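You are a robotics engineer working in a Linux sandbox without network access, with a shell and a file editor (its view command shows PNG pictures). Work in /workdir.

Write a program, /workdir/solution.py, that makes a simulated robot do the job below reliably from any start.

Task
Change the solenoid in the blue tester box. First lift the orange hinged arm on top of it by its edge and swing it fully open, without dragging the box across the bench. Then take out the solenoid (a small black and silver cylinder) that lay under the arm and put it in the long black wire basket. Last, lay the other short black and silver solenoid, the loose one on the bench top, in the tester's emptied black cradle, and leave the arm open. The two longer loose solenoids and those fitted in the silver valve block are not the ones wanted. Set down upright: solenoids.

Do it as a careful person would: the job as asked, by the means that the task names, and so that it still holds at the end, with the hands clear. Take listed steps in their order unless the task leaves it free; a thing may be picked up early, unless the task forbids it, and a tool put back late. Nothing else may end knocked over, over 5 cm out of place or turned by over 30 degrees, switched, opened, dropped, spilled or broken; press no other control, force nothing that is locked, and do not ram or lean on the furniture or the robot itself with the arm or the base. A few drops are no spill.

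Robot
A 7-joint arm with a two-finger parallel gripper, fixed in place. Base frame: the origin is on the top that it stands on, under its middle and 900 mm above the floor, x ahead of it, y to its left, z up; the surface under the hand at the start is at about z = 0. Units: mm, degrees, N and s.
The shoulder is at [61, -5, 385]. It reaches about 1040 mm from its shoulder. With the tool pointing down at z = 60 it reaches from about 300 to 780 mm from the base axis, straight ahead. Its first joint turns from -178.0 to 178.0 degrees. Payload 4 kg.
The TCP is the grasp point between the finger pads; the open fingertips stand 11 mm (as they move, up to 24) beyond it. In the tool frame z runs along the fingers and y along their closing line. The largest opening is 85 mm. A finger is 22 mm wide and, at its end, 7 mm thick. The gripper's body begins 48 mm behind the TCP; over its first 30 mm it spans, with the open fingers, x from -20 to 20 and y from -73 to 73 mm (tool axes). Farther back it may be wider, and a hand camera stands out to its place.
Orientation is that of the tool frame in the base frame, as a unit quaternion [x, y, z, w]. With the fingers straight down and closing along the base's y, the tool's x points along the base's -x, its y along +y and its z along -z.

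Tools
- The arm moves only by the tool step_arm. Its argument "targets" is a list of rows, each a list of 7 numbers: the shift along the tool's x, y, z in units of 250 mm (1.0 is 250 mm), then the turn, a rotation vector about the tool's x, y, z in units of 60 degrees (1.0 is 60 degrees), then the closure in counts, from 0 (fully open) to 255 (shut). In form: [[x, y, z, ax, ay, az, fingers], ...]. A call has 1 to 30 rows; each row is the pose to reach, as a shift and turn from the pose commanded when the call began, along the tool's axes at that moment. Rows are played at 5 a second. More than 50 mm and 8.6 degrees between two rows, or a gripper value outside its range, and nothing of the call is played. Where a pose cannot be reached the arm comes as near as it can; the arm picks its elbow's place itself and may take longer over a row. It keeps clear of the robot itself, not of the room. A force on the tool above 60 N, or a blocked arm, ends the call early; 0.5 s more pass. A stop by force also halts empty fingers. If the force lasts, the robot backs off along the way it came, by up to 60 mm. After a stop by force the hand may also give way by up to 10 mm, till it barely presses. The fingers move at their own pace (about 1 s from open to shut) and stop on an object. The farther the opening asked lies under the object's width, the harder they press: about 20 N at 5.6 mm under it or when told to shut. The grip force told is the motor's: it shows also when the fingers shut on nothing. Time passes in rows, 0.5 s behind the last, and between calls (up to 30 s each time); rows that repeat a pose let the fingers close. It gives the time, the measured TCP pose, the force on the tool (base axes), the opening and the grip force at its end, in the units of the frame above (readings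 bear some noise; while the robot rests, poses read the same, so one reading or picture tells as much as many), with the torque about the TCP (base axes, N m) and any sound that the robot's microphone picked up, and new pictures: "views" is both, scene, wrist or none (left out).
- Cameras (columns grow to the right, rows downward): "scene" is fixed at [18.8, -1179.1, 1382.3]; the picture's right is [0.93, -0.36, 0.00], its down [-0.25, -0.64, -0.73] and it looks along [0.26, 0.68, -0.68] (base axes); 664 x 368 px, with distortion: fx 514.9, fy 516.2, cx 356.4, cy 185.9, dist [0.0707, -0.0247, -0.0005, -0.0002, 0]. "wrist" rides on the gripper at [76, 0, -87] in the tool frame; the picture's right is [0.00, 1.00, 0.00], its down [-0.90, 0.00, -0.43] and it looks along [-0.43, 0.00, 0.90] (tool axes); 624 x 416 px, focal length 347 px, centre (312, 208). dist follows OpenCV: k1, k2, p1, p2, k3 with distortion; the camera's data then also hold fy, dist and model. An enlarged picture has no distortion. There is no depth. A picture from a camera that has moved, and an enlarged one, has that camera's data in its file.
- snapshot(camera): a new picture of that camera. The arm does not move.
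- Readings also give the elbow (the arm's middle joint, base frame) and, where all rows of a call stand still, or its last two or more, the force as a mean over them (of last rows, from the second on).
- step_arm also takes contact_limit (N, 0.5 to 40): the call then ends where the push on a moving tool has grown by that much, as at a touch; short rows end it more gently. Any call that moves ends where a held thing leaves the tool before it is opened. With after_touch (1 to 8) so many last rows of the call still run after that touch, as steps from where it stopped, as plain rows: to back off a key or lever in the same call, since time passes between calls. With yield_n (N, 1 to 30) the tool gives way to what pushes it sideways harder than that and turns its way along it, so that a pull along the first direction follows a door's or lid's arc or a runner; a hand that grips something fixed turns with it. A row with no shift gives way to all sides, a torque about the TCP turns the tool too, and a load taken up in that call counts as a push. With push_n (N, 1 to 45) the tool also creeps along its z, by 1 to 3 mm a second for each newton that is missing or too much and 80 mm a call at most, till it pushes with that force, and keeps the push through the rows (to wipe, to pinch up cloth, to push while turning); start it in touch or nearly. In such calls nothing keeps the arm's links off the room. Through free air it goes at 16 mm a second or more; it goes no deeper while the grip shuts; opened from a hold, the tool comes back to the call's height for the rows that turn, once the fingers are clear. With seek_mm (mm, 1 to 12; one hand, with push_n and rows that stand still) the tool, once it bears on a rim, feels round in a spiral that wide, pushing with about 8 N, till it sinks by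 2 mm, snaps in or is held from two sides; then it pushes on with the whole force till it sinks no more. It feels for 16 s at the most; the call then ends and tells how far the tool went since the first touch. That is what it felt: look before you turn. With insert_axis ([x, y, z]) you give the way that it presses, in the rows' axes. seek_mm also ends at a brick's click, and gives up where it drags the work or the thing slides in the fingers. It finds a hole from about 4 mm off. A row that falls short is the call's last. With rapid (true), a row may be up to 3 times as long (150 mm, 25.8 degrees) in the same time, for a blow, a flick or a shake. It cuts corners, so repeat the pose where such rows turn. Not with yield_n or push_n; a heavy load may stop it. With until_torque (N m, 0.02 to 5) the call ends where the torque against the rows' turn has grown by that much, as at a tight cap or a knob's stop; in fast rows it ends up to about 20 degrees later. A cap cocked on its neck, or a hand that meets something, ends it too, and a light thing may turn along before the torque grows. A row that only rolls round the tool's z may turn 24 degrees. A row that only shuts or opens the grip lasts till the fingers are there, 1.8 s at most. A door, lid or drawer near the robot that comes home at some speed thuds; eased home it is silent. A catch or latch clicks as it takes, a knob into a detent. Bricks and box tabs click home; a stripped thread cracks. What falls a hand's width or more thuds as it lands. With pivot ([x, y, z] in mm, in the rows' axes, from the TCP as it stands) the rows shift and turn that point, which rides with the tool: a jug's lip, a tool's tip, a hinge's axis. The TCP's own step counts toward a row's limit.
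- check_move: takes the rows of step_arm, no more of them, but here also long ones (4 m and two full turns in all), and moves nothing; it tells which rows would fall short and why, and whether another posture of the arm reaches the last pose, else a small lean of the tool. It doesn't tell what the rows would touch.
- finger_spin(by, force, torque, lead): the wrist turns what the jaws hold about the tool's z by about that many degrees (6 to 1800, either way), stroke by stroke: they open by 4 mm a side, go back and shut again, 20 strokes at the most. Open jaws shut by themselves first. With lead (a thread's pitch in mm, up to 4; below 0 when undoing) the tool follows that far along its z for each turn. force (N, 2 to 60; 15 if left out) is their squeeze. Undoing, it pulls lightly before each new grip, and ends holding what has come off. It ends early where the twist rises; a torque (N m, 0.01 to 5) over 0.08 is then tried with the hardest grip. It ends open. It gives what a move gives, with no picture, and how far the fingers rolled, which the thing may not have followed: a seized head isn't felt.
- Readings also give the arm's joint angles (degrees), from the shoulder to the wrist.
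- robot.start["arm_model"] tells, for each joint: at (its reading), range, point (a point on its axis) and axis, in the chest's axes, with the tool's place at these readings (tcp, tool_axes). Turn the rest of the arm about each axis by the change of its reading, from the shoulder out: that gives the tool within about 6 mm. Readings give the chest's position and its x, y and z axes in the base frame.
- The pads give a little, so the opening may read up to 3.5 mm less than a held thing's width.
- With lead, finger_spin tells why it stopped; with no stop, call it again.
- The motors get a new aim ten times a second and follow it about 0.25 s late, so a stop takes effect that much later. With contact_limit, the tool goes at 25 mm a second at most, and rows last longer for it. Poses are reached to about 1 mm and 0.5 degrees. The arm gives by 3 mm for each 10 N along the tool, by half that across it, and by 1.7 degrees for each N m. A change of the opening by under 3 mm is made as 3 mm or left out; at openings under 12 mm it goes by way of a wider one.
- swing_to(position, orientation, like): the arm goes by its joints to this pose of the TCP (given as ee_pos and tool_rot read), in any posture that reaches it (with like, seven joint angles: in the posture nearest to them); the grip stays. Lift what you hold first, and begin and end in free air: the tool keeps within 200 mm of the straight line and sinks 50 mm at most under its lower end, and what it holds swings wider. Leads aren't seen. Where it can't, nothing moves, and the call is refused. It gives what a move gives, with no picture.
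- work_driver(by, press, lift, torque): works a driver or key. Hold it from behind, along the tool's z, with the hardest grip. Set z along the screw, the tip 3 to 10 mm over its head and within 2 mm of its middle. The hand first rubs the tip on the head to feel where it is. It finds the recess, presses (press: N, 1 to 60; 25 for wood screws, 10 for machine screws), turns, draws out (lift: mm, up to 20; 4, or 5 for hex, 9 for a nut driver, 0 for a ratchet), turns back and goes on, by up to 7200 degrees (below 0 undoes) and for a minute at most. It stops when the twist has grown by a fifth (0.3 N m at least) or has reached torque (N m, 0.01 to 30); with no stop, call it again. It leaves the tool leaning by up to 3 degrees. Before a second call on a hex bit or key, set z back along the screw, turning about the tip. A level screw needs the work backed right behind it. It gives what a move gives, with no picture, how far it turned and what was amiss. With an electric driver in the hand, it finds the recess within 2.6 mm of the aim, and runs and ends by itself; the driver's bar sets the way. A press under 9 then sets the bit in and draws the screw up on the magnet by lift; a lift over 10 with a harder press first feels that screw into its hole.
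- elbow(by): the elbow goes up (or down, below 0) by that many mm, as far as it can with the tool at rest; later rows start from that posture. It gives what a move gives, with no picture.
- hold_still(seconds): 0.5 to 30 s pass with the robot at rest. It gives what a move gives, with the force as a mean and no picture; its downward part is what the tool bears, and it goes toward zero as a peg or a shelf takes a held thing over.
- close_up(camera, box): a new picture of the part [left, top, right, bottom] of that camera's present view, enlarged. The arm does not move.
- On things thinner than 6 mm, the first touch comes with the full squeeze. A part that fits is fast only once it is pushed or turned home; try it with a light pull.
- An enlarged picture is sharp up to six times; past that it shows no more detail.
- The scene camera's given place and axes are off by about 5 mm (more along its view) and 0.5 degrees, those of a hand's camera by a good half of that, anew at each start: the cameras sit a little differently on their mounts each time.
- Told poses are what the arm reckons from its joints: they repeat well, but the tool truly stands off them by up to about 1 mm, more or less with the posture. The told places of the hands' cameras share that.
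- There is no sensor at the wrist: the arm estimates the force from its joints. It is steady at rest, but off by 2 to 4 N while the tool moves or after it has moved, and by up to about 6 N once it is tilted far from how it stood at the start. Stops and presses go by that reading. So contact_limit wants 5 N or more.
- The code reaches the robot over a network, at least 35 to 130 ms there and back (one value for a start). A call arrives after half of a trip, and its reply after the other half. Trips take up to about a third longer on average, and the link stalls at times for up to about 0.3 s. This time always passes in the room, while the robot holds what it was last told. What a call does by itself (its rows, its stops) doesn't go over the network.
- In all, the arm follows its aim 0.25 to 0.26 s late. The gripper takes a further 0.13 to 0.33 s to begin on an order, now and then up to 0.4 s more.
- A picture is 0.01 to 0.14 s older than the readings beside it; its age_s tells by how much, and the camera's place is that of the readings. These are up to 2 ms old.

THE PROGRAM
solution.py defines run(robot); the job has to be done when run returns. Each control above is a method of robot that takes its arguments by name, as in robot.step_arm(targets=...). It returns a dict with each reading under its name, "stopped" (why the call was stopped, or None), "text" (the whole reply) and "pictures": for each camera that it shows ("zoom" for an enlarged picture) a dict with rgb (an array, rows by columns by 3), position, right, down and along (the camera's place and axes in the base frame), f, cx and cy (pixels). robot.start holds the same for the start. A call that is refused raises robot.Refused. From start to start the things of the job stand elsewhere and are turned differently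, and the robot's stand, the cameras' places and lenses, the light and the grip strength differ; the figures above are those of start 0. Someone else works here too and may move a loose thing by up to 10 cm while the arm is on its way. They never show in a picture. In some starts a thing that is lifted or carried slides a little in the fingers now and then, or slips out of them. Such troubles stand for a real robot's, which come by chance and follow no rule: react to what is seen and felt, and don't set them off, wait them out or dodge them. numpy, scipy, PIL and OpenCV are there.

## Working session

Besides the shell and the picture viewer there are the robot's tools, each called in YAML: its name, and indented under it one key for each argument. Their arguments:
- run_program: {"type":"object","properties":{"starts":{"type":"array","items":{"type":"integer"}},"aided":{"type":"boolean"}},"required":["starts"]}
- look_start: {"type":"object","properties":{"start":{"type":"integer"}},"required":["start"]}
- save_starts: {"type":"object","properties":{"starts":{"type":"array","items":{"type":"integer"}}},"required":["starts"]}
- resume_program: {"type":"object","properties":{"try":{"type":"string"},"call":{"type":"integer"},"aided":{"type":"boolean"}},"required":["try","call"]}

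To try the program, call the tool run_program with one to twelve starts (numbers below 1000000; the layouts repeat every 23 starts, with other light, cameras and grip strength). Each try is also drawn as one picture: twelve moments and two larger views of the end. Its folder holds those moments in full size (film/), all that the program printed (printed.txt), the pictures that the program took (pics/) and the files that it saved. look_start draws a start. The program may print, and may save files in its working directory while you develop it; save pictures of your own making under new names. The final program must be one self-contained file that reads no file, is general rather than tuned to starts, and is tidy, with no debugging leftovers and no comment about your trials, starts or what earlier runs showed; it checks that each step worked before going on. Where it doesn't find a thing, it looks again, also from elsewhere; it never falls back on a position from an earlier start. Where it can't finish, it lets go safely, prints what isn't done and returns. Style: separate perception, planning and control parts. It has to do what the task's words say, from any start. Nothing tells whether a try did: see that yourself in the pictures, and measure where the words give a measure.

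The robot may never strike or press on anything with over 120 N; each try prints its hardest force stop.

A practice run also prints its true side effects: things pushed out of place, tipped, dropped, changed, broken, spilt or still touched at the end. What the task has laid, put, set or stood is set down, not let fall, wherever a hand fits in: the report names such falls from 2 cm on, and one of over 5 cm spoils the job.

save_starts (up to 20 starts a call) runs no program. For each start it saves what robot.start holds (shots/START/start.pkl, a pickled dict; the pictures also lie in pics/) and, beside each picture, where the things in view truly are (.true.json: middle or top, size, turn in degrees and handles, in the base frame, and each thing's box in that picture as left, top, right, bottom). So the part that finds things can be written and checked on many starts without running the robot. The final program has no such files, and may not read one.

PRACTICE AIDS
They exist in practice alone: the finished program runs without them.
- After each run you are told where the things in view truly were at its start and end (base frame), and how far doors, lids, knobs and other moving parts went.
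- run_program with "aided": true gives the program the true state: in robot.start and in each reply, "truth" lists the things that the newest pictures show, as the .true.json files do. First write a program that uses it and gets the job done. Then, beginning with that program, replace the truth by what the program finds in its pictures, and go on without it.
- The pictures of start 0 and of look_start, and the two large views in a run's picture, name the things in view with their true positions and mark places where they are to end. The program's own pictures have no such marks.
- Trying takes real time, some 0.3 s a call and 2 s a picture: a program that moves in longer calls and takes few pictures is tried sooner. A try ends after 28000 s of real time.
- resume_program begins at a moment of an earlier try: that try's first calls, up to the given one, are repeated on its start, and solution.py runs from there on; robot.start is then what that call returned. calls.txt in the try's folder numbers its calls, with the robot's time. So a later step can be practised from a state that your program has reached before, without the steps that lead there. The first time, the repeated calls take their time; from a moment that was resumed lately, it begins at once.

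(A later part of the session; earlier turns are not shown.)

```bash
cd /workdir/dev; cat p5_plan.py
```

```text
# ======================================================================================
# Planning
# ======================================================================================

TRAVEL_HEIGHT = 250.0


class Kinematics:
    """The arm in its elbow-up posture, with the upper arm untwisted."""
    LIMITS = np.array([172, 122, 170, 143, 170, 114, 171])
    STRETCH_MARGIN, LEAST_WRIST_BEND = 5.0, 10.0

    def __init__(self, start):
        model = start["arm_model"]
        chest = Pose(np.array(start["chest position"]), np.array(start["chest axes"]).T)
        joints = chest.to_world(model["point"] + [model["tcp"]])
        self.shoulder = np.append(joints[0, :2], joints[1, 2])
        self.upper, self.fore, self.hand = (np.linalg.norm(joints[k + 2] - joints[k]) for k in (1, 3, 5))
        self.stretch = self.upper + self.fore - self.STRETCH_MARGIN

    def bearing(self, point):
        return azimuth(point - self.shoulder)

    def radius(self, point):
        return np.linalg.norm((point - self.shoulder)[:2])

    def polar(self, bearing, radius, z):
        return self.shoulder * [1, 1, 0] + heading(bearing) * radius + UP * z

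    def joints(self, tool):
        """Joint angles for a tool pose; None if it is out of reach or close to a limit."""
        wrist = tool.p - self.hand * tool.R[:, 2] - self.shoulder
        distance = np.linalg.norm(wrist)
        if not abs(self.upper - self.fore) < distance <= self.stretch:
            return None
        elbow = np.arccos((distance ** 2 - self.upper ** 2 - self.fore ** 2) / (2 * self.upper * self.fore))
        lift = np.arccos(wrist[2] / distance) - np.arctan2(self.fore * np.sin(elbow), self.upper + self.fore * np.cos(elbow))
        rest = (turn(UP, azimuth(wrist)) @ turn(Y, np.degrees(lift + elbow))).T @ tool.R @ np.diag([-1, -1, 1])
        angles = np.array([azimuth(wrist), np.degrees(lift), 0, np.degrees(elbow), -azimuth(rest[:, 2]),
                           np.degrees(np.arccos(np.clip(rest[2, 2], -1, 1))), -azimuth([-rest[2, 0], rest[2, 1]])])
        return angles if (np.abs(angles) <= self.LIMITS).all() and angles[5] >= self.LEAST_WRIST_BEND else None

    def reaches(self, *tools):
        return all(self.joints(tool) is not None for tool in tools)

    def spin(self, tool):
        """The tool's turn about its own z, from where its x points away from the shoulder."""
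        return self.to_polar(tool)[5]

    def to_polar(self, tool):
        """A pose as [bearing, radius, z] of the wrist, the lean (2) and the spin; none of them wraps in use."""
        wrist = tool.p - self.hand * tool.R[:, 2]
        local = turn(UP, -self.bearing(wrist)) @ tool.R
        lean = unit(np.cross(-UP, local[:, 2])) * np.degrees(np.arccos(np.clip(-local[2, 2], -1, 1)))
        spin = azimuth(Rotation.from_rotvec(-lean, degrees=True).apply(local[:, 0]))
        return np.array([self.bearing(wrist), self.radius(wrist), wrist[2], lean[0], lean[1], spin])

    def from_polar(self, values):
        bearing, radius, z, lean_x, lean_y, spin = values
        R = turn(UP, bearing) @ Rotation.from_rotvec([lean_x, lean_y, 0], degrees=True).as_matrix() @ pointing_down(spin)
        return Pose(self.polar(bearing, radius, z) + self.hand * R[:, 2], R)

    def raised(self, tool, z):
        """The tool brought up to this height, drawn towards the shoulder as far as the arm's reach asks."""
        tool = tool.at_height(max(z, tool.p[2]))
        wrist = tool.p - self.hand * tool.R[:, 2] - self.shoulder
        excess = np.linalg.norm(wrist[:2]) - np.sqrt(max((self.stretch - 1) ** 2 - wrist[2] ** 2, 0))
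        return tool.moved(-max(excess, 0) * heading(azimuth(wrist)))

    def home(self, tool):
        bearing = self.bearing(tool.p)
        return Pose(self.polar(bearing, 380, 400), pointing_down(bearing))

    def route(self, start, goal):
        """Poses from start to goal that go round the base at travel height and keep the wrist within its turn."""
        first, last = (self.to_polar(self.raised(tool, TRAVEL_HEIGHT)) for tool in (start, goal))
        return [self.from_polar(values) for values in np.linspace(first, last, 13)] + [goal]


def in_steps(start, waypoints, mm, degrees):
    """Evenly paced poses through the waypoints, at most `mm` and `degrees` apart, slower at both ends."""
    poses = [start, *waypoints]
    lengths = [max(np.linalg.norm(b.p - a.p) / mm, angle_between(a.R, b.R) / degrees, 1e-6) for a, b in zip(poses, poses[1:])]
    marks = np.concatenate([[0], np.cumsum(lengths)])
    count = int(np.ceil(marks[-1]))
    pace = np.ones(count) if count < 4 else np.concatenate([[0.5], np.ones(count - 1), [0.5]])
    steps = []
    for mark in np.cumsum(pace) / pace.sum() * marks[-1]:
        k = min(np.searchsorted(marks, mark), len(lengths))
        a, b, share = poses[k - 1], poses[k], (mark - marks[k - 1]) / lengths[k - 1]
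        swing = Rotation.from_rotvec(Rotation.from_matrix(a.R.T @ b.R).as_rotvec() * share).as_matrix()
        steps.append(Pose(a.p + (b.p - a.p) * share, a.R @ swing))
    return steps


@dataclass(frozen=True)
class Fork:
    """The fingers as a loose fork round the orange arm's free edge, beside its knob."""
    skew: float
    OPENING, BESIDE_KNOB, BITE = 40.0, 30.0, 12.0

    def at(self, angle, depth=BITE, gap=0.0):
        """The tool in the tester's frame, with the edge `depth` inside the fork and `gap` off the lower finger."""
        lean = turn(X, np.interp(angle, (40, Tester.ARM_OPEN), (30, -5))) @ pointing_down(0)
        edge = Tester.arm_points([self.BESIDE_KNOB, Tester.ARM_LENGTH, -Tester.ARM_HALF_THICKNESS], angle)
        R = lean @ turn(Y, -self.skew)
        return Pose(edge + lean[:, 2] * depth - R[:, 2] * Hand.fingertip(self.OPENING) - R[:, 1] * (self.OPENING / 2 - gap), R)

    def path(self, angle):
        """From before the edge at this angle, onto it, and round to just short of the arm's stop."""
        sweep = [self.at(each) for each in np.linspace(angle, Tester.ARM_OPEN - 3, 27)]
        return [self.at(angle, -25, 3), self.at(angle, self.BITE - 1, 3), *sweep]


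@dataclass(frozen=True)
class Grip:
    """A way to hold a solenoid."""
    centre: float         # along the solenoid, midway between the pads
    width: float
    hold: float           # from the TCP out to the solenoid's axis
    across: bool = False  # whether the fingers close across its axis, not along it
    play: float = 14.0    # how much wider than that they open

    @staticmethod
    def by_ends(kind, depth):
        """The hand can lean far to either side, and so roll the solenoid upright. The fingers reach `depth` past its axis."""
        return Grip(kind.middle[0], kind.length, Hand.fingertip(kind.length) - depth)

    @staticmethod
    def by_shoulders(kind):
        """By the can's two faces, above the nozzle: less firm, but the solenoid hangs out beyond the fingertips."""
        width = kind.FRONT - kind.back
        return Grip(kind.FRONT - width / 2, width, Hand.fingertip(width) + kind.NOZZLE_RADIUS + 1)

    @staticmethod
    def by_block(kind):
        """An upright solenoid hangs out farther still like this."""
        return Grip(0.0, kind.BLOCK_LENGTH, Hand.fingertip(kind.BLOCK_LENGTH) + kind.RADIUS + 1)

    @staticmethod
    def by_can(kind, depth, play=14.0):
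        """For a solenoid with an end that the fingers cannot get at."""
        return Grip(-18.5, 2 * kind.RADIUS, Hand.fingertip(2 * kind.RADIUS) - depth, True, play)

    @property
    def opening(self):
        return self.width + self.play

    def held(self, side, lean):
        """The solenoid's pose in the tool frame, with the hand leaning about its axis; `side` says which way round."""
        R = turn(UP, 90 * self.across) @ turn(Y, lean) @ np.column_stack([side * Y, side * X, -UP])
        return Pose(UP * self.hold - R[:, 0] * self.centre, R)

    def tools(self, pose, side, rows):
        """Origins and axes of the tool on a lying solenoid, for rows of [twist about the vertical, tip towards
        the nozzle, lean about the axis, offset along the pads]. A finger on the nozzle's side keeps its depth."""
        level, square = pose.turned(X, -roll_of(pose)), self.held(side, 0).inverse()
        pivot = X * (self.centre + (0 if self.across else self.width / 2))
        swings = Rotation.from_euler("ZYX", rows[:, :3] * [1, -1, 1], degrees=True).as_matrix()
        arms = square.p - pivot + rows[:, 3:] * (X if self.across else Y)
        return level.to_world(pivot + np.einsum("nij,nj->ni", swings, arms)), level.R @ swings @ square.R

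    def misfit(self, row):
        """A cost for pads that do not close squarely on the solenoid."""
        return 4 * np.abs(row[0]) + (0.2 if self.across else 2.5) * np.abs(row[1]) + 3 * np.abs(row[3])

    def held_after(self, pose, side, row):
        """The solenoid's pose in the tool frame once the pads have squared it up."""
        p, R = self.tools(pose, side, np.array([row * [0, self.across, 1, 1]]))
        return Pose(p[0], R[0]).inverse() * pose


@dataclass(frozen=True)
class SetDown:
    """A way into the basket: waypoints from above the rim down, and the gap left under the solenoid."""
    path: list
    gap: float
    pitch: float
    lean: float

    def moved(self, shift):
        return replace(self, path=[pose.moved(shift) for pose in self.path])


@dataclass(frozen=True)
class Grasp:
    grip: Grip
    tool: Pose
    held: Pose
    set_down: SetDown = None

    def following(self, planned, seen):
        """Carried over to a slightly different pose of the solenoid, keeping the hand's lean."""
        swing, centre = turn(UP, seen.yaw - planned.yaw), X * self.grip.centre
        return replace(self, tool=Pose(seen.to_world(centre) + swing @ (self.tool.p - planned.to_world(centre)),
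                                       swing @ self.tool.R))


def lift_over_rim(positions, orientations, boxes, margin):
    """How far each tool pose (in the basket's frame) has to rise for these boxes to pass down clear of the walls."""
    rings = [rectangle_outline(Basket.HALF_LENGTH + out, Basket.HALF_WIDTH + out, Basket.RIM, 6)
             for out in (-1 - margin, Basket.WIRE + margin)]
    hooks = lattice((-162, 162), (-40, -33, 33, 40), [Basket.RIM])
    rim = np.vstack(rings + [hooks])
    rim = rim[np.abs(rim[:, 0] - positions[:, 0].mean()) < 140 + np.ptp(positions[:, 0]) / 2]
    starts = ((rim - positions[:, None]) @ orientations).astype(np.float32)
    upward = np.where(np.abs(orientations[:, None, 2]) < 1e-4, 1e-4, orientations[:, None, 2]).astype(np.float32)
    lift = np.full(len(positions), -np.inf)
    for low, high in np.asarray(boxes, np.float32):
        one, other = (low - starts) / upward, (high - starts) / upward
        near, far = np.minimum(one, other), np.maximum(one, other)
        enter = np.maximum(np.maximum(near[..., 0], near[..., 1]), near[..., 2])
        leave = np.minimum(np.minimum(far[..., 0], far[..., 1]), far[..., 2])
        lift = np.maximum(lift, np.where(enter < leave, -enter, -np.inf).max(1, initial=-np.inf))
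    return lift


class Workplace:
    """What is known of the tester and the basket, and the poses planned from that."""
    MOST_LEAN = 50.0

    def __init__(self, arm):
        self.arm, self.tester, self.basket = arm, None, None

    def near_end_first(self, basket):
        """The basket's pose with its x running away from the robot or to the robot's right."""
        return basket if basket.R[:, 0] @ heading(self.arm.bearing(basket.p) - 45) > 0 else basket.turned(UP, 180)

    # ---- where things lie ----

    def in_basket(self, points):
        if self.basket is None:
            return False
        return (np.abs(self.basket.to_local(points)[..., :2]) < (Basket.HALF_LENGTH, Basket.HALF_WIDTH)).all(-1)

    def over_tester(self, points, half_size=(Tester.HALF_LENGTH, Tester.HALF_DEPTH)):
        return (np.abs(self.tester.to_local(points)[..., :2]) < half_size).all(-1)

    def resting(self, points):
        """The points at the height of the axis of a solenoid that lies there."""
        on_base = self.over_tester(points, (Tester.BASE_HALF_LENGTH, Tester.BASE_HALF_DEPTH))
        floor = np.select([on_base, self.over_tester(points), self.in_basket(points)],
                          [Tester.CRADLE_FLOOR, Tester.TOP, Basket.FLOOR])
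        return points * [1, 1, 0] + UP * (floor[..., None] + Solenoid.RADIUS)

    def in_cradle(self, kind, pose):
        x, y, z = self.tester.to_local(pose.to_world(kind.middle))
        return (abs(x) < Tester.RAIL_HALF_LENGTH - kind.length / 2 + 2 and abs(y) < 6
                and abs(z - Tester.CRADLE_FLOOR - kind.RADIUS) < 4 and abs(wrap(pose.yaw - self.tester.yaw, 180)) < 12)

    # ---- poses to look from ----

    def survey_poses(self):
        """High views that between them cover the bench round the robot."""
        return [Pose(self.arm.polar(bearing, 430, 400), pointing_down(bearing)).turned(Y, 20) for bearing in (0, -45, -90, 45, 90)]

    def overview(self, point):
        """A high pose that has this place well inside the hand camera's picture."""
        bearing = self.arm.bearing(point)
        return self.arm.raised(Pose(point * [1, 1, 0] + heading(bearing) * 30, pointing_down(bearing)), 360)

    def calibration_poses(self, point):
        """Three views of a place, turned and raised enough to tell the camera's errors from the place's own."""
        bearing = self.arm.bearing(point)
        return [Pose(point + UP * height - heading(bearing + spin) * back, pointing_down(bearing + spin))
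                for spin, height, back in ((80, 110, 40), (0, 220, 20), (-80, 110, 40))]

    def view_of_basket(self, basket, mount):
        """A reachable pose with the camera as nearly over the basket's middle as may be, and all of it in view."""
        rim = basket.to_world(rectangle_outline(Basket.HALF_LENGTH, Basket.HALF_WIDTH, Basket.RIM, 90))
        for place in sorted(lattice(range(0, -301, -20), range(0, -121, -20), (410, 440, 470)),
                            key=lambda place: np.hypot(place[0], 3 * place[1]) + place[2]):
            eye = basket.to_world(place)
            ahead = unit(rim.mean(0) - eye)
            for swivel, dip in itertools.product((0, 25, 50), (9, 3)):
                right = turn(UP, -swivel) @ basket.R[:, 0]
                right = unit(right - ahead * (right @ ahead))
                camera = Pose(eye, np.column_stack([right, np.cross(ahead, right), ahead])).turned(X, -dip)
                seen = camera.to_local(rim)
                if (np.abs(seen[:, :2] / seen[:, 2:]) < Hand.FIELD_OF_VIEW).all() and self.arm.reaches(camera * mount.inverse()):
                    return camera * mount.inverse()
        return None

    def view_of(self, point, mount):
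        """A pose at travel height or above that has this place in good view."""
        if self.in_basket(point):
            return self.view_of_basket(self.basket, mount)
        from_front = Pose(self.tester.p + UP * TRAVEL_HEIGHT, pointing_down(self.tester.yaw - 90))
        if self.over_tester(point) and self.arm.reaches(from_front):
            return from_front
        bearing, radius = self.arm.bearing(point), self.arm.radius(point)
        tool = Pose(self.arm.polar(bearing, max(radius - 30, 275), TRAVEL_HEIGHT), pointing_down(bearing))
        return self.arm.raised(tool.turned(Y, np.clip((radius - 650) / 8, 0, 30)), TRAVEL_HEIGHT)

    def side_views(self, pose):
        """Poses that show a solenoid from either side."""
        height = max(pose.p[2] + 110, Basket.RIM + 36)
        for side in (90, -90):
            tools = (Pose(pose.at_height(height).p + heading(yaw) * (height - pose.p[2]) / 4, pointing_down(yaw))
                     for yaw in pose.yaw + side + np.array([0, 25, -25]))
            yield from itertools.islice((tool for tool in tools if self.arm.reaches(tool, self.arm.raised(tool, TRAVEL_HEIGHT))
                                         and self.hand_is_clear(tool, Hand.WIDEST)), 1)

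    def search_views(self, point, mount):
        """Where to look for a solenoid that went missing at this point: (pose, middle of the area, its radius)."""
        areas = [(point, 150)] + [(thing.p, radius) for thing, radius in ((self.tester, 150), (self.basket, 150))
                                  if np.linalg.norm((thing.p - point)[:2]) < 350]
        views = [(self.view_of(middle, mount), middle, radius) for middle, radius in areas] + [(self.overview(point), point, 290)]
        return [view for view in views if view[0] is not None and self.arm.reaches(view[0])]

    # ---- room for the hand ----

    def hand_is_clear(self, tool, opening):
        points = tool.to_world(hand_points(round(opening)))
        if points[:, 2].min() < (Basket.FLOOR if self.in_basket(tool.p) else 0) + 1:
            return False
        x, y, z = self.tester.to_local(points).T
        behind_arm = (y - Tester.HINGE[1]) - (z - Tester.HINGE[2]) * np.tan(np.radians(Tester.ARM_OPEN - 90))
        if ((np.abs(x) < 57) & (behind_arm > -10) & (behind_arm < 30) & (z < Tester.HINGE[2] + Tester.ARM_LENGTH + 4)).any():
            return False
        if any(((np.abs(x) > x0) & (np.abs(x) < x1) & (y > y0) & (y < y1) & (z < top)).any()
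               for (x0, x1), (y0, y1), top in Tester.KEEP_OUT):
            return False
        if self.basket is None or np.linalg.norm((tool.p - self.basket.p)[:2]) > 330:
            return True
        local = self.basket.inverse() * tool
        return lift_over_rim(local.p[None], local.R[None], Hand.boxes(opening), 1.0)[0] <= 0

    def above(self, tool):
        """Where the hand waits before it goes down to this pose."""
        return self.arm.raised(tool, Basket.RIM + 55) if self.in_basket(tool.p) else tool.moved(UP * 50)

    def admits(self, tool, grip):
        return (self.arm.reaches(tool, self.above(tool))
                and all(self.hand_is_clear(tool, opening) for opening in (grip.opening, grip.width)))

    # ---- opening the tester ----

    def plan_opening(self, angle):
        """The fork's path from this opening angle on; None if the robot cannot reach all of it."""
        paths = ([self.tester * pose for pose in Fork(skew).path(angle)] for skew in (22, 11, 0))
        return next((path for path in paths if self.arm.reaches(*path)), None)

    # ---- into the cradle ----

    def cradle_poses(self, held):
        """Tool poses that lay a solenoid held like this in the cradle: (cost, tool), cheapest first."""
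        end, roll = lattice((0, 180), range(-180, 180, 5)).T
        axes = self.tester.R @ Rotation.from_euler("ZX", np.column_stack([end, roll]), degrees=True).as_matrix()
        lean = np.degrees(np.arccos(np.clip(-axes[:, 2] @ held.R[2], -1, 1)))
        costs = 4 * np.abs(roll) + 0.3 * lean + 3 * np.maximum(lean - 35, 0) + end / 36
        for index in np.argsort(costs):
            for gap in (0.5, 3.0, 6.0) if lean[index] <= self.MOST_LEAN else ():
                middle = self.tester.to_world(UP * (Tester.CRADLE_FLOOR + Solenoid.RADIUS + gap))
                yield costs[index], Pose(middle - axes[index] @ NEW.middle, axes[index]) * held.inverse()

    def plan_laying(self, grip, held):
        """(cost, tool) of the best way into the cradle; the tool is None if there is none."""
        return next((option for option in self.cradle_poses(held) if self.admits(option[1], grip)), (np.inf, None))

    def grasps(self, kind, pose):
        """Ways to take a solenoid as it lies: (cost, grasp)."""
        free_lean = 35 if self.over_tester(pose.p) else 20  # off the tester, things unseen may stand close by
        leans, can_leans, can_tips = range(-50, 51, 5), range(-25, 26, 5), (0, -10, 10, -25, 25, -40, 40)
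        for (extra, grip, *angles), side in itertools.product((
                (0, Grip.by_ends(kind, 9), [0], [0], leans),
                (8, Grip.by_ends(kind, 7), [0], [0], leans),
                (16, Grip.by_ends(kind, 5), range(-12, 13, 6), range(-10, 16, 5), leans),
                (110, Grip.by_shoulders(kind), range(-12, 13, 6), range(0, 16, 5), leans),
                (150, Grip.by_can(kind, 5), (0, -10, 10), can_tips, can_leans),
                (150, Grip.by_can(kind, 5, play=28), (-22, 22, -35, 35), can_tips, can_leans),
                (260, Grip.by_can(kind, 2), (0, -10, 10), can_tips, can_leans)), (1, -1)):
            rows = lattice(*angles, [0])
            for row, tool in zip(rows, map(Pose, *grip.tools(pose, side, rows))):
                slant = np.degrees(np.arccos(np.clip(-tool.R[2, 2], -1, 1)))
                yield (extra + grip.misfit(row) + 0.3 * slant + 5 * max(slant - free_lean, 0)
                       + 0.2 * max(abs(self.arm.spin(tool)) - 120, 0)), Grasp(grip, tool, grip.held_after(pose, side, row))

    def grasps_in_basket(self, kind, pose):
        """The hand only just fits into the basket, so here each way to take a solenoid is searched for."""
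        for (extra, grip, lowest, highest), side in itertools.product((
                (0, Grip.by_ends(kind, 3), (-14, -8, -40, -6), (14, 22, 40, 6)),
                (40, Grip.by_shoulders(kind), (-16, -1, -40, -6), (16, 22, 40, 6)),
                (80, Grip.by_can(kind, 3, play=36), (-45, -40, -40, -6), (45, 40, 40, 8))), (1, -1)):

            def score(rows):
                p, R = grip.tools(self.basket.inverse() * pose, side, rows)
                excess = np.maximum.reduce([self.lowest_in_basket(grip, p, R, Hand.boxes(grip.opening)) - p[:, 2],
                                            self.overreach(p, R), (lowest - rows).max(1), (rows - highest).max(1)])
                return -grip.misfit(rows.T) - 60 * np.maximum(excess, 0)

            for start in (-15, 15):
                row, value = evolve(score, (0, 5, start, 0), np.subtract(highest, lowest) / 4, 14, 120)
                if value > -grip.misfit(row) - 30:
                    tool = Pose(*(values[0] for values in grip.tools(pose, side, row[None])))
                    yield extra - value, Grasp(grip, tool, grip.held_after(pose, side, row))

    def plan_grasp_for_cradle(self, kind, pose, missed):
        """The grasp from which the solenoid can be laid in the cradle most nearly upright, unlike any that missed."""
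        options = [(cost + 120 * sum(is_near(grasp.tool, tool, 15, 25) for tool in missed), grasp)
                   for cost, grasp in (self.grasps_in_basket if self.in_basket(pose.p) else self.grasps)(kind, pose)]
        best, best_cost = None, np.inf
        for cost, grasp in sorted(options, key=lambda option: option[0]):
            if cost >= best_cost:
                break
            if cost + next(self.cradle_poses(grasp.held), [np.inf])[0] < best_cost and self.admits(grasp.tool, grasp.grip):
                cost += self.plan_laying(grasp.grip, grasp.held)[0]
                if cost < best_cost:
                    best, best_cost = grasp, cost
        DEBUG('grasp', best_cost, best and best.grip.width, best and self.arm.to_polar(best.tool)[3:])
        return best

    # ---- into the basket ----

    def lowest_in_basket(self, grip, positions, orientations, boxes):
        """For tool poses in the basket's frame: the lowest height with the fingers off the floor and the boxes off the walls."""
        pads = np.vstack([corners(box) for width in (grip.width, grip.opening) for box in Hand.fingers(width)[[0, 1, 4, 5]]])
        return np.maximum(Basket.FLOOR + 1.5 - (orientations[:, 2] @ pads.T).min(1),
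                          positions[:, 2] + lift_over_rim(positions, orientations, boxes, 3.0))

    def overreach(self, positions, orientations):
        """For tool poses in the basket's frame: how far the arm's stretch or the wrist's turn would be exceeded."""
        wrists = positions - self.arm.hand * orientations[:, :, 2] - self.basket.to_local(self.arm.shoulder)
        spins = wrap(azimuth(orientations[:, :, 0].T) - azimuth(wrists.T))
        return np.maximum(np.linalg.norm(wrists, axis=1) - self.arm.stretch + 1, (np.abs(spins) - 164) / 5)

    def plan_set_down(self, kind, grip, held, any_roll=False):
        """The hand is about as wide as the basket and the arm near full stretch: search place, turn and lean
        for the least fall. With any_roll the grasp is still to be chosen, and will make up for the lean."""
        entry_shift, entry_height, half_way = -20 * X, Basket.RIM + 35, 80.0
        axis = held.to_world([[kind.back, 0, 0], [kind.FRONT, 0, 0]])
        body = np.array([axis.min(0) - [13, 0, 12], axis.max(0) + [13, 0, 12]])
        boxes = np.vstack([Hand.boxes(grip.opening), [body]])

        def judge(rows):
            R = Rotation.from_euler("ZYX", rows[:, 2:], degrees=True).as_matrix() @ pointing_down(-90)
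            p = np.column_stack([rows[:, :2], np.zeros(len(rows))]) - R[:, :, 2] * grip.hold
            rise, solenoid_up = R[:, 2], R[:, 2] @ held.R
            resting = Basket.FLOOR - (rise @ axis.T).min(1) + kind.RADIUS * np.sqrt(1 - solenoid_up[:, 0] ** 2)
            p[:, 2] = np.maximum(resting, self.lowest_in_basket(grip, p, R, boxes))
            gap, pitch = p[:, 2] - resting, np.abs(rows[:, 3])
            roll = 0 if any_roll else np.abs(np.degrees(np.arctan2(solenoid_up[:, 1], solenoid_up[:, 2])))
            entry = p + entry_shift + UP * (entry_height - resting - gap + grip.hold)[:, None]
            overreach = np.max([self.overreach(place, R) for place in (p, p + UP * half_way, entry)], 0)
            cost = (gap * (1 + pitch / 15) + 0.35 * pitch + 0.08 * np.abs(rows[:, 4]) + 0.05 * np.abs(rows[:, 2])
                    + 0.3 * roll + 2 * np.maximum(roll - 3, 0) + 5 * np.maximum(overreach, 0)
                    + 10 * np.maximum(np.abs(rows[:, 1]) - 28, 0))
            return cost, gap, p, R, entry

        random, best_row, best_cost = np.random.default_rng(0), None, np.inf
        for middle in ([-80, -10, 0, -3, 2], [-75, 10, 0, -12, 14]):
            spread = np.array([20, 10, 6, 8, 8])
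            for _ in range(12):
                rows = middle + spread * random.standard_normal((160, 5))
                costs = judge(rows)[0]
                elite = rows[np.argsort(costs)[:16]]
                middle, spread = elite.mean(0), 0.4 * spread + 0.75 * elite.std(0)
                if costs.min() < best_cost:
                    best_row, best_cost = elite[0], costs.min()
        _, gap, p, R, entry = (values[0] for values in judge(best_row[None]))
        path = [self.basket * Pose(place, R) for place in (entry, p + UP * half_way, p)]
        DEBUG('set-down', grip.width, best_row, gap, best_cost)
        return SetDown(path, gap, abs(best_row[3]), best_row[4]) if self.arm.reaches(*path) else None

    def plan_grasp_for_basket(self, kind, pose):
        """The firmest grasp of an upright solenoid in the cradle that leaves no more than a short fall in the basket.
        The camera faces away from the open arm."""
        side = 1 if (pose.R[:, 0] @ self.tester.R[:, 0]) < 0 else -1
        for grip, longest_fall in ((Grip.by_ends(kind, 8), 4.5), (Grip.by_ends(kind, 5), 5.5), (Grip.by_block(kind), 35)):
            plan = self.plan_set_down(kind, grip, grip.held(side, 0), any_roll=True)
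            if plan is not None and plan.gap + plan.pitch / 3 <= longest_fall:
                held = grip.held(side, plan.lean)
                return Grasp(grip, pose * held.inverse(), held, plan)
        return None


@functools.lru_cache(maxsize=None)
def hand_points(opening):
    """Points that fill the hand, closely on the fingers."""
    boxes = Hand.boxes(opening)
    steps = np.where(boxes[:, 1, 2] > 0, 4.0, 14.0)
    return np.vstack([lattice(*[np.linspace(low, high, int((high - low) / step) + 2) for low, high in box.T])
                      for box, step in zip(boxes, steps)])
```

```bash
cd /workdir/dev; cat p4_sol.py; cat p1_view.py
```

```text
# ---- the solenoids --------------------------------------------------------------------

@functools.lru_cache(maxsize=None)
def round_edges(kind):
    """Edge points of the round parts as seen from +z: rows of [point, direction, weight]."""
    def flanks(start, end, radius, count):
        return [(x, side * radius, 0, 1, 0, 0, 1.5) for x in np.linspace(start, end, 2 * count + 1)[1::2] for side in (-1, 1)]

    def arc(x, radius, count, far_side=False):
        angles = np.radians(np.linspace(-62, 62, count) + 180 * far_side)
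        return [(x, radius * np.sin(a), radius * np.cos(a), 0, np.cos(a), -np.sin(a), 1.0) for a in angles]

    rows = flanks(kind.back + 1, kind.FRONT - 2, kind.RADIUS, 10)
    for x, radius in ((kind.back + 0.3, kind.RADIUS - 0.2), (kind.FRONT, kind.DISC_RADIUS)):
        rows += arc(x, radius, 9) + arc(x, radius, 7, far_side=True)
    land = kind.FRONT + 0.7
    for start, end, radius in kind.necks:
        rows += flanks(land, start, kind.NOZZLE_RADIUS, 2) + flanks(start, end, radius, 2)
        rows += arc(start, kind.NOZZLE_RADIUS - 0.2, 4) + arc(end, kind.NOZZLE_RADIUS - 0.2, 4)
        land = end
    rows += flanks(land, kind.tip, kind.NOZZLE_RADIUS, 2)
    rows += arc(kind.tip, kind.NOZZLE_RADIUS - 0.2, 4) + arc(kind.tip, kind.NOZZLE_RADIUS - 0.2, 4, far_side=True)
    return np.array(rows, np.float32)


@functools.lru_cache(maxsize=None)
def connector_edges():
    """Edge points of the block, bars and tabs: rows of [point, direction, weight, one face's normal, the other's]."""
    rows = []
    for box, weight in zip((Solenoid.BLOCK, *Solenoid.GOLD_BARS, *Solenoid.COPPER_TABS), (0.55, 0.9, 0.9, 0.9, 0.9)):
        half = (box[1] - box[0]) / 2
        for (along, first, second), one, other in itertools.product(((X, Y, UP), (Y, UP, X), (UP, X, Y)), (-1, 1), (-1, 1)):
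            count = max(round(half @ along / 1.9), 1)
            for share in np.linspace(-1, 1, 2 * count + 1)[1::2]:
                point = box.mean(0) + half * (along * share + first * one + second * other)
                rows.append((*point, *along, weight * (half @ along) / count, *first * one, *second * other))
    return np.array(rows, np.float32)


def hidden_by_solenoid(kind, points, to_eye, connector):
    """Which of its own points (in its own frame) the solenoid hides from the eye."""
    (x, y, z), (dx, dy, dz) = np.moveaxis(points, -1, 0), np.moveaxis(np.where(np.abs(to_eye) < 1e-4, 1e-4, to_eye), -1, 0)

    def slab(start, rate, low, high):
        one, other = (low - start) / rate, (high - start) / rate
        return np.minimum(one, other), np.maximum(one, other)

    def tube(radius):
        rate = dy * dy + dz * dz
        nearest = -(y * dy + z * dz) / rate
        half = np.sqrt(np.maximum(nearest * nearest - (y * y + z * z - radius * radius) / rate, 0))
        return nearest - half, nearest + half

    def crossed(*spans):
        return functools.reduce(np.minimum, [end for _, end in spans]) - functools.reduce(
            np.maximum, [start for start, _ in spans], 0) > 1.0

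    hidden = (crossed(tube(kind.RADIUS - 0.4), slab(x, dx, kind.back + 0.4, kind.FRONT - 0.3))
              | crossed(tube(kind.NOZZLE_RADIUS - 1), slab(x, dx, kind.tip - 3, kind.tip - 0.2)))
    if connector:
        low, high = (kind.BLOCK + [[0.2], [-0.2]]).tolist()
        hidden |= crossed(*map(slab, (x, y, z), (dx, dy, dz), low, high))
    return hidden


class SolenoidMatcher:
    """Scores poses of a solenoid in one view: by the direction of the picture's edges wherever the solenoid
    should show one, and by its black can, bright nozzle and coppery contacts."""

    DIRECTIONS = 12

    def __init__(self, view, near):
        self.view, self.scale = view, view.pixels_per_mm(near)
        sigma = max(0.3 * self.scale, 0.7)
        colour = blur(np.log(view.rgb.astype(np.float32) + 20), sigma)

        def slopes(image):
            gx, gy = (cv2.Sobel(image, cv2.CV_32F, *order) * sigma / 8 for order in ((1, 0), (0, 1)))
            xx, yy, xy = (gx * gx).mean(2), (gy * gy).mean(2), (gx * gy).mean(2)
            return np.sqrt(xx + yy), np.arctan2(-2 * xy, yy - xx)

        slope, twice_angle = slopes(colour)
        crisp = np.maximum(slope - slopes(blur(colour, 2 * sigma))[0], 0)
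        strength = view.free_mask() * 1.5 * crisp ** 2 / (crisp ** 2 + 0.5 * cv2.dilate(crisp, np.ones((5, 5))) ** 2 + 0.012 ** 2)
        self.edges = [strength * np.maximum(np.cos(twice_angle - np.float32(2 * np.pi * k / self.DIRECTIONS)), 0) ** 3
                      for k in range(self.DIRECTIONS)]
        self.light, self.warmth = blur(view.brightness(), 0.8 * self.scale), colour[..., 0] - colour[..., 2]
        self.paint, self.maps = ramp(np.abs(blur(self.warmth, self.scale) - 0.05), 0.3, 0.6), {}

    def blurred_maps(self, softness):
        """How much an edge of each direction stands out from the clutter round it (stacked), and the copper's tint."""
        around = lambda image, mm: cv2.blur(image, (int(mm * self.scale) | 1,) * 2)
        spread = [np.minimum(blur(edges, softness * self.scale) * (0.6 + 2 * softness), 1) for edges in self.edges]
        copper = ramp(self.warmth - around(self.warmth, 30).clip(0), 0.1, 0.35)
        return np.vstack([each - around(each, 12) for each in spread]), blur(copper, softness * self.scale)

    def pixels(self, points, origins, axes):
        return self.view.project(origins[:, None] + points @ axes.transpose(0, 2, 1))

    def shades(self, kind, origins, axes):
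        """How black the can is times how bright the nozzle is (0 to 1), less any colour that they show."""
        can = self.pixels(lattice(np.linspace(kind.back + 5, -9, 3), (-7, 7), (-5, 5)), origins, axes)
        nozzle = self.pixels(lattice(np.linspace(13, kind.tip - 2, 3), [0], [0]), origins, axes)
        share = lambda pixels, low, high: np.nan_to_num(ramp(sample(self.light, pixels, np.nan), low, high), nan=0.4).mean(1)
        return (share(can, 5.3, 4.5) * share(nozzle, 3.9, 5.0)
                - 0.7 * (sample(self.paint, can).mean(1) + sample(self.paint, nozzle).mean(1)))

    def score(self, kind, origins, axes, softness, connector=True):
        """Without the connector, the score is the same at any roll."""
        eye = ((self.view.camera.p - origins)[:, None] @ axes).astype(np.float32)
        towards = eye[:, 0] / np.linalg.norm(eye, axis=2)
        up = towards * np.float32([0, 1, 1]) / np.linalg.norm(towards[:, 1:], axis=1, keepdims=True)
        facing = np.stack([np.broadcast_to(X, up.shape), np.cross(up, X), up], 1).astype(np.float32)
        edges = round_edges(kind)
        parts = [(edges[:, :3] @ facing, edges[:, 3:6] @ facing, np.tile(edges[:, 6], (len(eye), 1)))]
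        if connector:
            edges = connector_edges()
            faces = (towards @ edges[:, 7:10].T > 0.03).astype(int) + (towards @ edges[:, 10:].T > 0.03)
            parts.append((*(np.tile(edges[:, k:k + 3], (len(eye), 1, 1)) for k in (0, 3)),
                          edges[:, 6] * np.float32([0, 1, 0.4])[faces]))
        points, along, weights = (np.concatenate(each, 1) for each in zip(*parts))
        to_eye = (eye - points) / np.linalg.norm(eye, axis=2, keepdims=True)
        weights = weights * ~hidden_by_solenoid(kind, points, to_eye, connector) * np.sqrt(1.2 - (along * towards[:, None]).sum(2) ** 2)

        if softness not in self.maps:
            self.maps[softness] = self.blurred_maps(softness)
        edge_maps, copper = self.maps[softness]
        pixels = self.pixels(points, origins, axes)
        u, v = np.moveaxis(self.pixels(points + along, origins, axes) - pixels, -1, 0)
        pixels = np.clip(pixels, 0, self.view.size - 1)
        pixels[..., 1] += np.round(np.arctan2(v, u) / np.pi * self.DIRECTIONS) % self.DIRECTIONS * self.view.size[1]
        agreement = sample(edge_maps, pixels)
        score = (weights * (agreement - 0.05)).sum(1) + 15 * self.shades(kind, origins, axes)
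        if connector:
            contacts = np.tile(np.vstack([kind.GOLD_BARS, kind.COPPER_TABS]).mean(1) + UP, (len(eye), 1, 1))
            in_sight = ~hidden_by_solenoid(kind, contacts, (eye - contacts) / np.linalg.norm(eye, axis=2, keepdims=True), True)
            score += 3 * (in_sight * (sample(copper, self.pixels(contacts, origins, axes)) - 0.15)).sum(1)
        return score


@dataclass(frozen=True)
class Sighting:
    """A fit of a solenoid to one or more views."""
    kind: Solenoid
    pose: Pose
    score: float
    matchers: tuple
    SURE, LIKELY = 33.0, 26.0

    @property
    def plainly_upright(self):
        return self.score > self.SURE + 5 and tilt_of(self.pose) < 9

    def refined(self, softness, spread=(1, 1, 1, 2, 3, 4), floor=None):
        """The best fit near this one. With a floor, the solenoid should rest on or just above that."""
        def score(rows):
            origins, axes = solenoid_poses(rows, self.pose)
            total = np.mean([each.score(self.kind, origins, axes, softness) for each in self.matchers], 0)
            gap = 0 if floor is None else origins[:, 2] - self.kind.depth_below_origin(axes) - floor
            return total - np.maximum(-gap, 0.4 * gap)

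        row, value = evolve(score, np.zeros(6), np.multiply(spread, softness), 9)
        origins, axes = solenoid_poses(row[None], self.pose)
        return replace(self, pose=Pose(origins[0], axes[0]), score=value)

    def body_fitted(self, softness, spread):
        """The best fit of the round parts alone: place, heading and pitch."""
        frame = Pose.flat(*self.pose.p[:2], self.pose.yaw, self.pose.p[2])

        def score(rows):
            total = np.mean([each.score(self.kind, *solenoid_poses(rows, frame), softness, False) for each in self.matchers], 0)
            return total - 0.04 * np.abs(rows[:, 4]) - 0.1 * np.abs(rows[:, 2])

        row, value = evolve(score, [0, 0, 0, 0, pitch_of(self.pose), 0], (*spread, 0), 8, 72)
        origins, axes = solenoid_poses(row[None], frame)
        return replace(self, pose=Pose(origins[0], axes[0]), score=value)

    def roll_fitted(self, floor=None):
        """The best fit at any roll about this one's axis. With a floor, it is moved onto that along the line of sight."""
        rows = lattice((-0.7, 0.7), (-0.6, 0.6), [0], [0], (-7, 0, 7), range(-180, 180, 4))
        scores = sum(each.score(self.kind, *solenoid_poses(rows, self.pose), 0.6) for each in self.matchers)
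        fits = []
        for origin, axes in zip(*solenoid_poses(np.array(distinct_peaks(rows, scores, (9, 9, 1, 1, 20, 14), 4)), self.pose)):
            if floor is not None:
                ray = origin - self.matchers[0].view.camera.p
                origin = origin + ray * (floor + self.kind.depth_below_origin(axes) - origin[2]) / ray[2]
            fits.append(replace(self, pose=Pose(origin, axes)).refined(0.6, (1.2, 1.2, 1.5, 3, 6, 5), floor))
        return best_of([fit.refined(0.4, floor=floor) for fit in best_of(fits, 2)], 1)[0]

    def triangulated(self, matchers):
        """Fitted afresh with these further views, which fix its height and show more of its roll."""
        joint = replace(self, matchers=(*self.matchers, *matchers))
        ray = unit(self.matchers[0].view.camera.p - self.pose.p)
        starts = [replace(joint, pose=self.pose.moved(ray * nearer)) for nearer in (-10, 0, 10, 20, 30)]
        body = best_of([start.body_fitted(0.9, (2, 2, 4, 5, 10)) for start in starts], 1)[0]
        return body.body_fitted(0.6, (0.8, 0.8, 1.5, 2, 4)).roll_fitted()

    def settled_on(self, floor):
        """Moved onto the floor along the last line of sight, where it lies that close to it."""
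        gap = self.pose.p[2] - self.kind.depth_below_origin(self.pose.R) - floor
        ray = self.pose.p - self.matchers[-1].view.camera.p
        return replace(self, pose=self.pose.moved(-ray * gap / ray[2])) if -4 < gap < 2.5 else self

    def slid_from(self, expected):
        """The pose of a held solenoid. One view tells its distance poorly, so it is taken to have slid mostly downwards."""
        ray = unit(self.pose.p - self.matchers[-1].view.camera.p)
        nearer = (self.pose.p - expected.p)[:2] @ ray[:2] / (ray[:2] @ ray[:2] + 0.1)
        return Pose(self.pose.p - nearer * ray, self.pose.R if angle_between(self.pose.R, expected.R) > 9 else expected.R)

    def is_the_other_kind(self):
        other = replace(self, kind=OLD if self.kind is NEW else NEW)
        DEBUG('kinds', other.refined(0.7).refined(0.4).score, self.refined(0.4).score)
        return other.refined(0.7).refined(0.4).score > self.refined(0.4).score + 1


def solenoid_poses(rows, frame):
    """Origins and axes for rows of [x, y, z, yaw, pitch, roll] given in a frame."""
    return frame.to_world(rows[:, :3]), frame.R @ Rotation.from_euler("ZYX", rows[:, 3:], degrees=True).as_matrix()


def best_of(sightings, count):
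    """The best few sightings that differ from each other."""
    kept = []
    for new in sorted(sightings, key=lambda sighting: -sighting.score):
        if all(np.linalg.norm(new.pose.p - old.pose.p) > 4 or angle_between(new.pose.R, old.pose.R) > 10 for old in kept):
            kept.append(new)
    return kept[:count]


def spot_solenoids(matcher, kind, places):
    """Rough, level poses of the likeliest solenoids with their origins at any of these places."""
    rows = np.column_stack([np.repeat(places, 30, 0), np.tile(np.arange(0, 360, 12), len(places))])
    ahead = heading(rows[:, 3])
    can, nozzle = (sample(matcher.light, matcher.view.project(rows[:, :3] + x * ahead), np.nan) for x in (-17, 17))
    rows = np.pad(rows[(can < 5.4) & (nozzle > 3.9) & (nozzle > can - 0.3)], ((0, 0), (0, 2)))
    if not len(rows):
        return []

    def in_parts(score, rows):
        return np.concatenate([score(kind, *solenoid_poses(part, WORLD)) for part in np.array_split(rows, len(rows) // 500 + 1)])

    rows = rows[np.argsort(-in_parts(matcher.shades, rows))[:12000]]
    scores = in_parts(functools.partial(matcher.score, softness=1.6, connector=False), rows)
    return [Pose.flat(*row[[0, 1, 3, 2]]) for row in distinct_peaks(rows, scores, (7, 7, 1, 20, 1, 1), 14)]


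def search_solenoid(view, kind, places):
    """The best sighting of a solenoid that rests at one of these places (at its axis's height); None if there is none."""
    matcher = SolenoidMatcher(view, places.mean(0))
    bodies = best_of([Sighting(kind, pose, 0.0, (matcher,)).body_fitted(0.9, (2.5, 2.5, 0, 7, 14))
                      for pose in spot_solenoids(matcher, kind, places)], 5)
    bodies = best_of([body.body_fitted(0.6, (0.8, 0.8, 2, 2.5, 6)) for body in bodies], 2)
    floor_under = lambda point: places[np.argmin(np.linalg.norm(places - point, axis=1)), 2] - kind.RADIUS
    return next(iter(best_of([body.roll_fitted(floor_under(body.pose.p)) for body in bodies], 1)), None)


def shows_black(view, places):
    """Whether a black patch, large enough for part of a can, lies at any of these places."""
    size = int(5 * view.pixels_per_mm(places.mean(0))) | 1
    light = cv2.dilate(np.nan_to_num(view.brightness(), nan=6.0), np.ones((size, size)))
    return sample(light, view.project(places), 6.0).min() < 4.5


def small_things(view, level):
    """Places at this level where a lone, partly black thing of about a can's size lies, likeliest first."""
    span = np.arange(-960, 961, 3.0)
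    places = lattice(span, span, [level])
    light = sample(view.brightness(), view.project(places), np.nan).reshape(len(span), -1)
    light = np.nan_to_num(light, nan=float(np.nanmedian(view.brightness())))
    darkest = cv2.blur(cv2.erode(light, np.ones((4, 4))), (5, 5))
    around = cv2.blur(cv2.erode(light, np.ones((2, 2))), (3, 3))
    shifted = lambda angle, mm: np.roll(around, np.round(mm / 3 * heading(angle)[:2]).astype(int), (0, 1))
    near = np.array([shifted(angle, 27) for angle in range(0, 360, 30)])
    far = np.array([shifted(angle, 39) for angle in range(0, 360, 15)])
    lone = np.minimum(np.minimum(near[:6], near[6:]).max(0), np.sort(far, 0)[2]) - np.maximum(darkest, 3.3)
    lone = (np.minimum(lone, 0.9) - 0.5 * np.abs(far - np.median(far, 0)).mean(0)).ravel()
    distance = np.hypot(places[:, 0], places[:, 1])
    likely = (lone > 0.15) & (distance > 150) & (distance < 950)
    return distinct_peaks(places[likely], lone[likely], (45, 45, 1), 8)


# ======================================================================================
# Perception
# ======================================================================================

FIT_ERRORS = (ArithmeticError, LookupError, ValueError, cv2.error)  # from a picture that shows nothing to fit to


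class View:
    """A picture with its camera. `error` corrects the told camera pose (shift, rotation vector)."""

    def __init__(self, picture, error=np.zeros(6), hand=None):
        self.picture, self.hand = picture, hand
        self.rgb = picture["rgb"]
        told = np.column_stack([picture["right"], picture["down"], picture["along"]])
        self.camera = (Pose(np.array(picture["position"], float), told)
                       * Pose(error[:3], Rotation.from_rotvec(error[3:], degrees=True).as_matrix()))
        self.focal = np.array([picture["f"], picture.get("fy", picture["f"])])
        self.centre = np.array([picture["cx"], picture["cy"]]) - 0.5
        self.distortion = np.array(picture.get("dist", np.zeros(5)), float)
        self.size = np.array(self.rgb.shape[1::-1])

    def project(self, points):
        local = self.camera.to_local(points)
        xy = np.clip(local[..., :2] / np.maximum(local[..., 2:], 1.0), -1.3, 1.3)
        if self.distortion.any():
            k1, k2, p1, p2, k3 = self.distortion
            x, y = xy[..., 0], xy[..., 1]
            r2 = x * x + y * y
            gain = 1 + r2 * (k1 + r2 * (k2 + r2 * k3))
            xy = np.stack([x * gain + 2 * p1 * x * y + p2 * (r2 + 2 * x * x),
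                           y * gain + p1 * (r2 + 2 * y * y) + 2 * p2 * x * y], -1)
        return xy * self.focal + self.centre

    def on_level(self, pixel, z):
        """Where the ray through a pixel meets the level plane at height z."""
        xy = ((np.asarray(pixel, float) - self.centre) / self.focal).reshape(1, 1, 2)
        ray = self.camera.R @ np.append(cv2.undistortPoints(xy, np.eye(3), self.distortion).ravel(), 1.0)
        return self.camera.p + ray * (z - self.camera.p[2]) / min(ray[2], -1e-3)

    def pixels_per_mm(self, point):
        return self.focal[0] / max(self.camera.to_local(point)[2], 1.0)

    def free_mask(self):
        """1 where the picture shows the room, 0 where the robot's own hand may be in the way."""
        mask = np.ones(self.rgb.shape[:2], np.uint8)
        for corners in self.hand or ():
            if self.camera.to_local(corners)[:, 2].min() > 10:
                cv2.fillConvexPoly(mask, cv2.convexHull(self.project(corners).astype(np.int32)), 0)
        return mask.astype(np.float32)

    def brightness(self):
        """Log brightness, so that differences are contrasts; NaN where the hand is in the way."""
        return np.where(self.free_mask() > 0, np.log(self.rgb.astype(np.float32).mean(2) + 12), np.float32("nan"))


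def sample(image, pixels, outside=0.0):
    """Interpolated image values at pixel positions of any shape."""
    flat = np.asarray(pixels, np.float32).reshape(-1, 2)
    count = len(flat)
    padded = np.zeros((-(-count // 1024) * 1024, 2), np.float32)
    padded[:count] = flat
    values = cv2.remap(image, padded.reshape(-1, 1024, 2), None, cv2.INTER_LINEAR,
                       borderMode=cv2.BORDER_CONSTANT, borderValue=(outside,) * 4)
    return values.reshape((-1,) + image.shape[2:])[:count].reshape(np.shape(pixels)[:-1] + image.shape[2:])


def blur(image, sigma):
    return cv2.GaussianBlur(image, (0, 0), max(sigma, 0.3))


def ramp(value, low, high):
    return np.clip((value - low) / (high - low), 0, 1).astype(np.float32)


def place_flat(points, poses):
    """Model points (n, 3) carried to each of the level poses (m, [x, y, yaw]): (m, n, 3)."""
    cos, sin = np.cos(np.radians(poses[:, 2:3])), np.sin(np.radians(poses[:, 2:3]))
    x, y, z = points.T
    return np.stack([poses[:, :1] + cos * x - sin * y, poses[:, 1:2] + sin * x + cos * y,
                     np.broadcast_to(z, (len(poses), len(z)))], -1)


def climb(score, start, steps, rounds):
    """Pattern search for the highest score; `score` takes a batch of parameter rows."""
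    best, steps = np.array(start, float), np.array(steps, float)
    moves = lattice(*[(0, -1, 1) if step else (0,) for step in steps])
    for _ in range(rounds):
        for _ in range(8):
            scores = score(best + moves * steps)
            choice = int(np.argmax(scores))
            if choice == 0:
                break
            best = best + moves[choice] * steps
        steps = steps / 2
    return best, float(scores.max())


def evolve(score, start, spread, rounds, count=60):
    """Cross-entropy search for the highest score, for many coupled parameters; `score` takes a batch of rows."""
    random = np.random.default_rng(0)
    best = mean = np.array(start, float)
    covariance = np.diag(np.square(spread))
    for _ in range(rounds):
        rows = np.vstack([best, random.multivariate_normal(mean, covariance, count)])
        scores = score(rows)
        elite = rows[np.argsort(-scores)[:count // 6]]
        covariance = 0.45 * covariance + 0.4 * (elite - mean).T @ (elite - mean) / len(elite)
        best, mean = elite[0], elite.mean(0)
    return best, float(scores.max())


def distinct_peaks(rows, scores, spacing, count):
    """The best-scoring parameter rows, no two of them within `spacing` in every parameter."""
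    peaks, scores = [], np.array(scores, float)
    while len(peaks) < count and np.isfinite(scores).any():
        peaks.append(rows[np.argmax(scores)])
        scores[(np.abs(rows - peaks[-1]) < spacing).all(1)] = -np.inf
    return peaks
```

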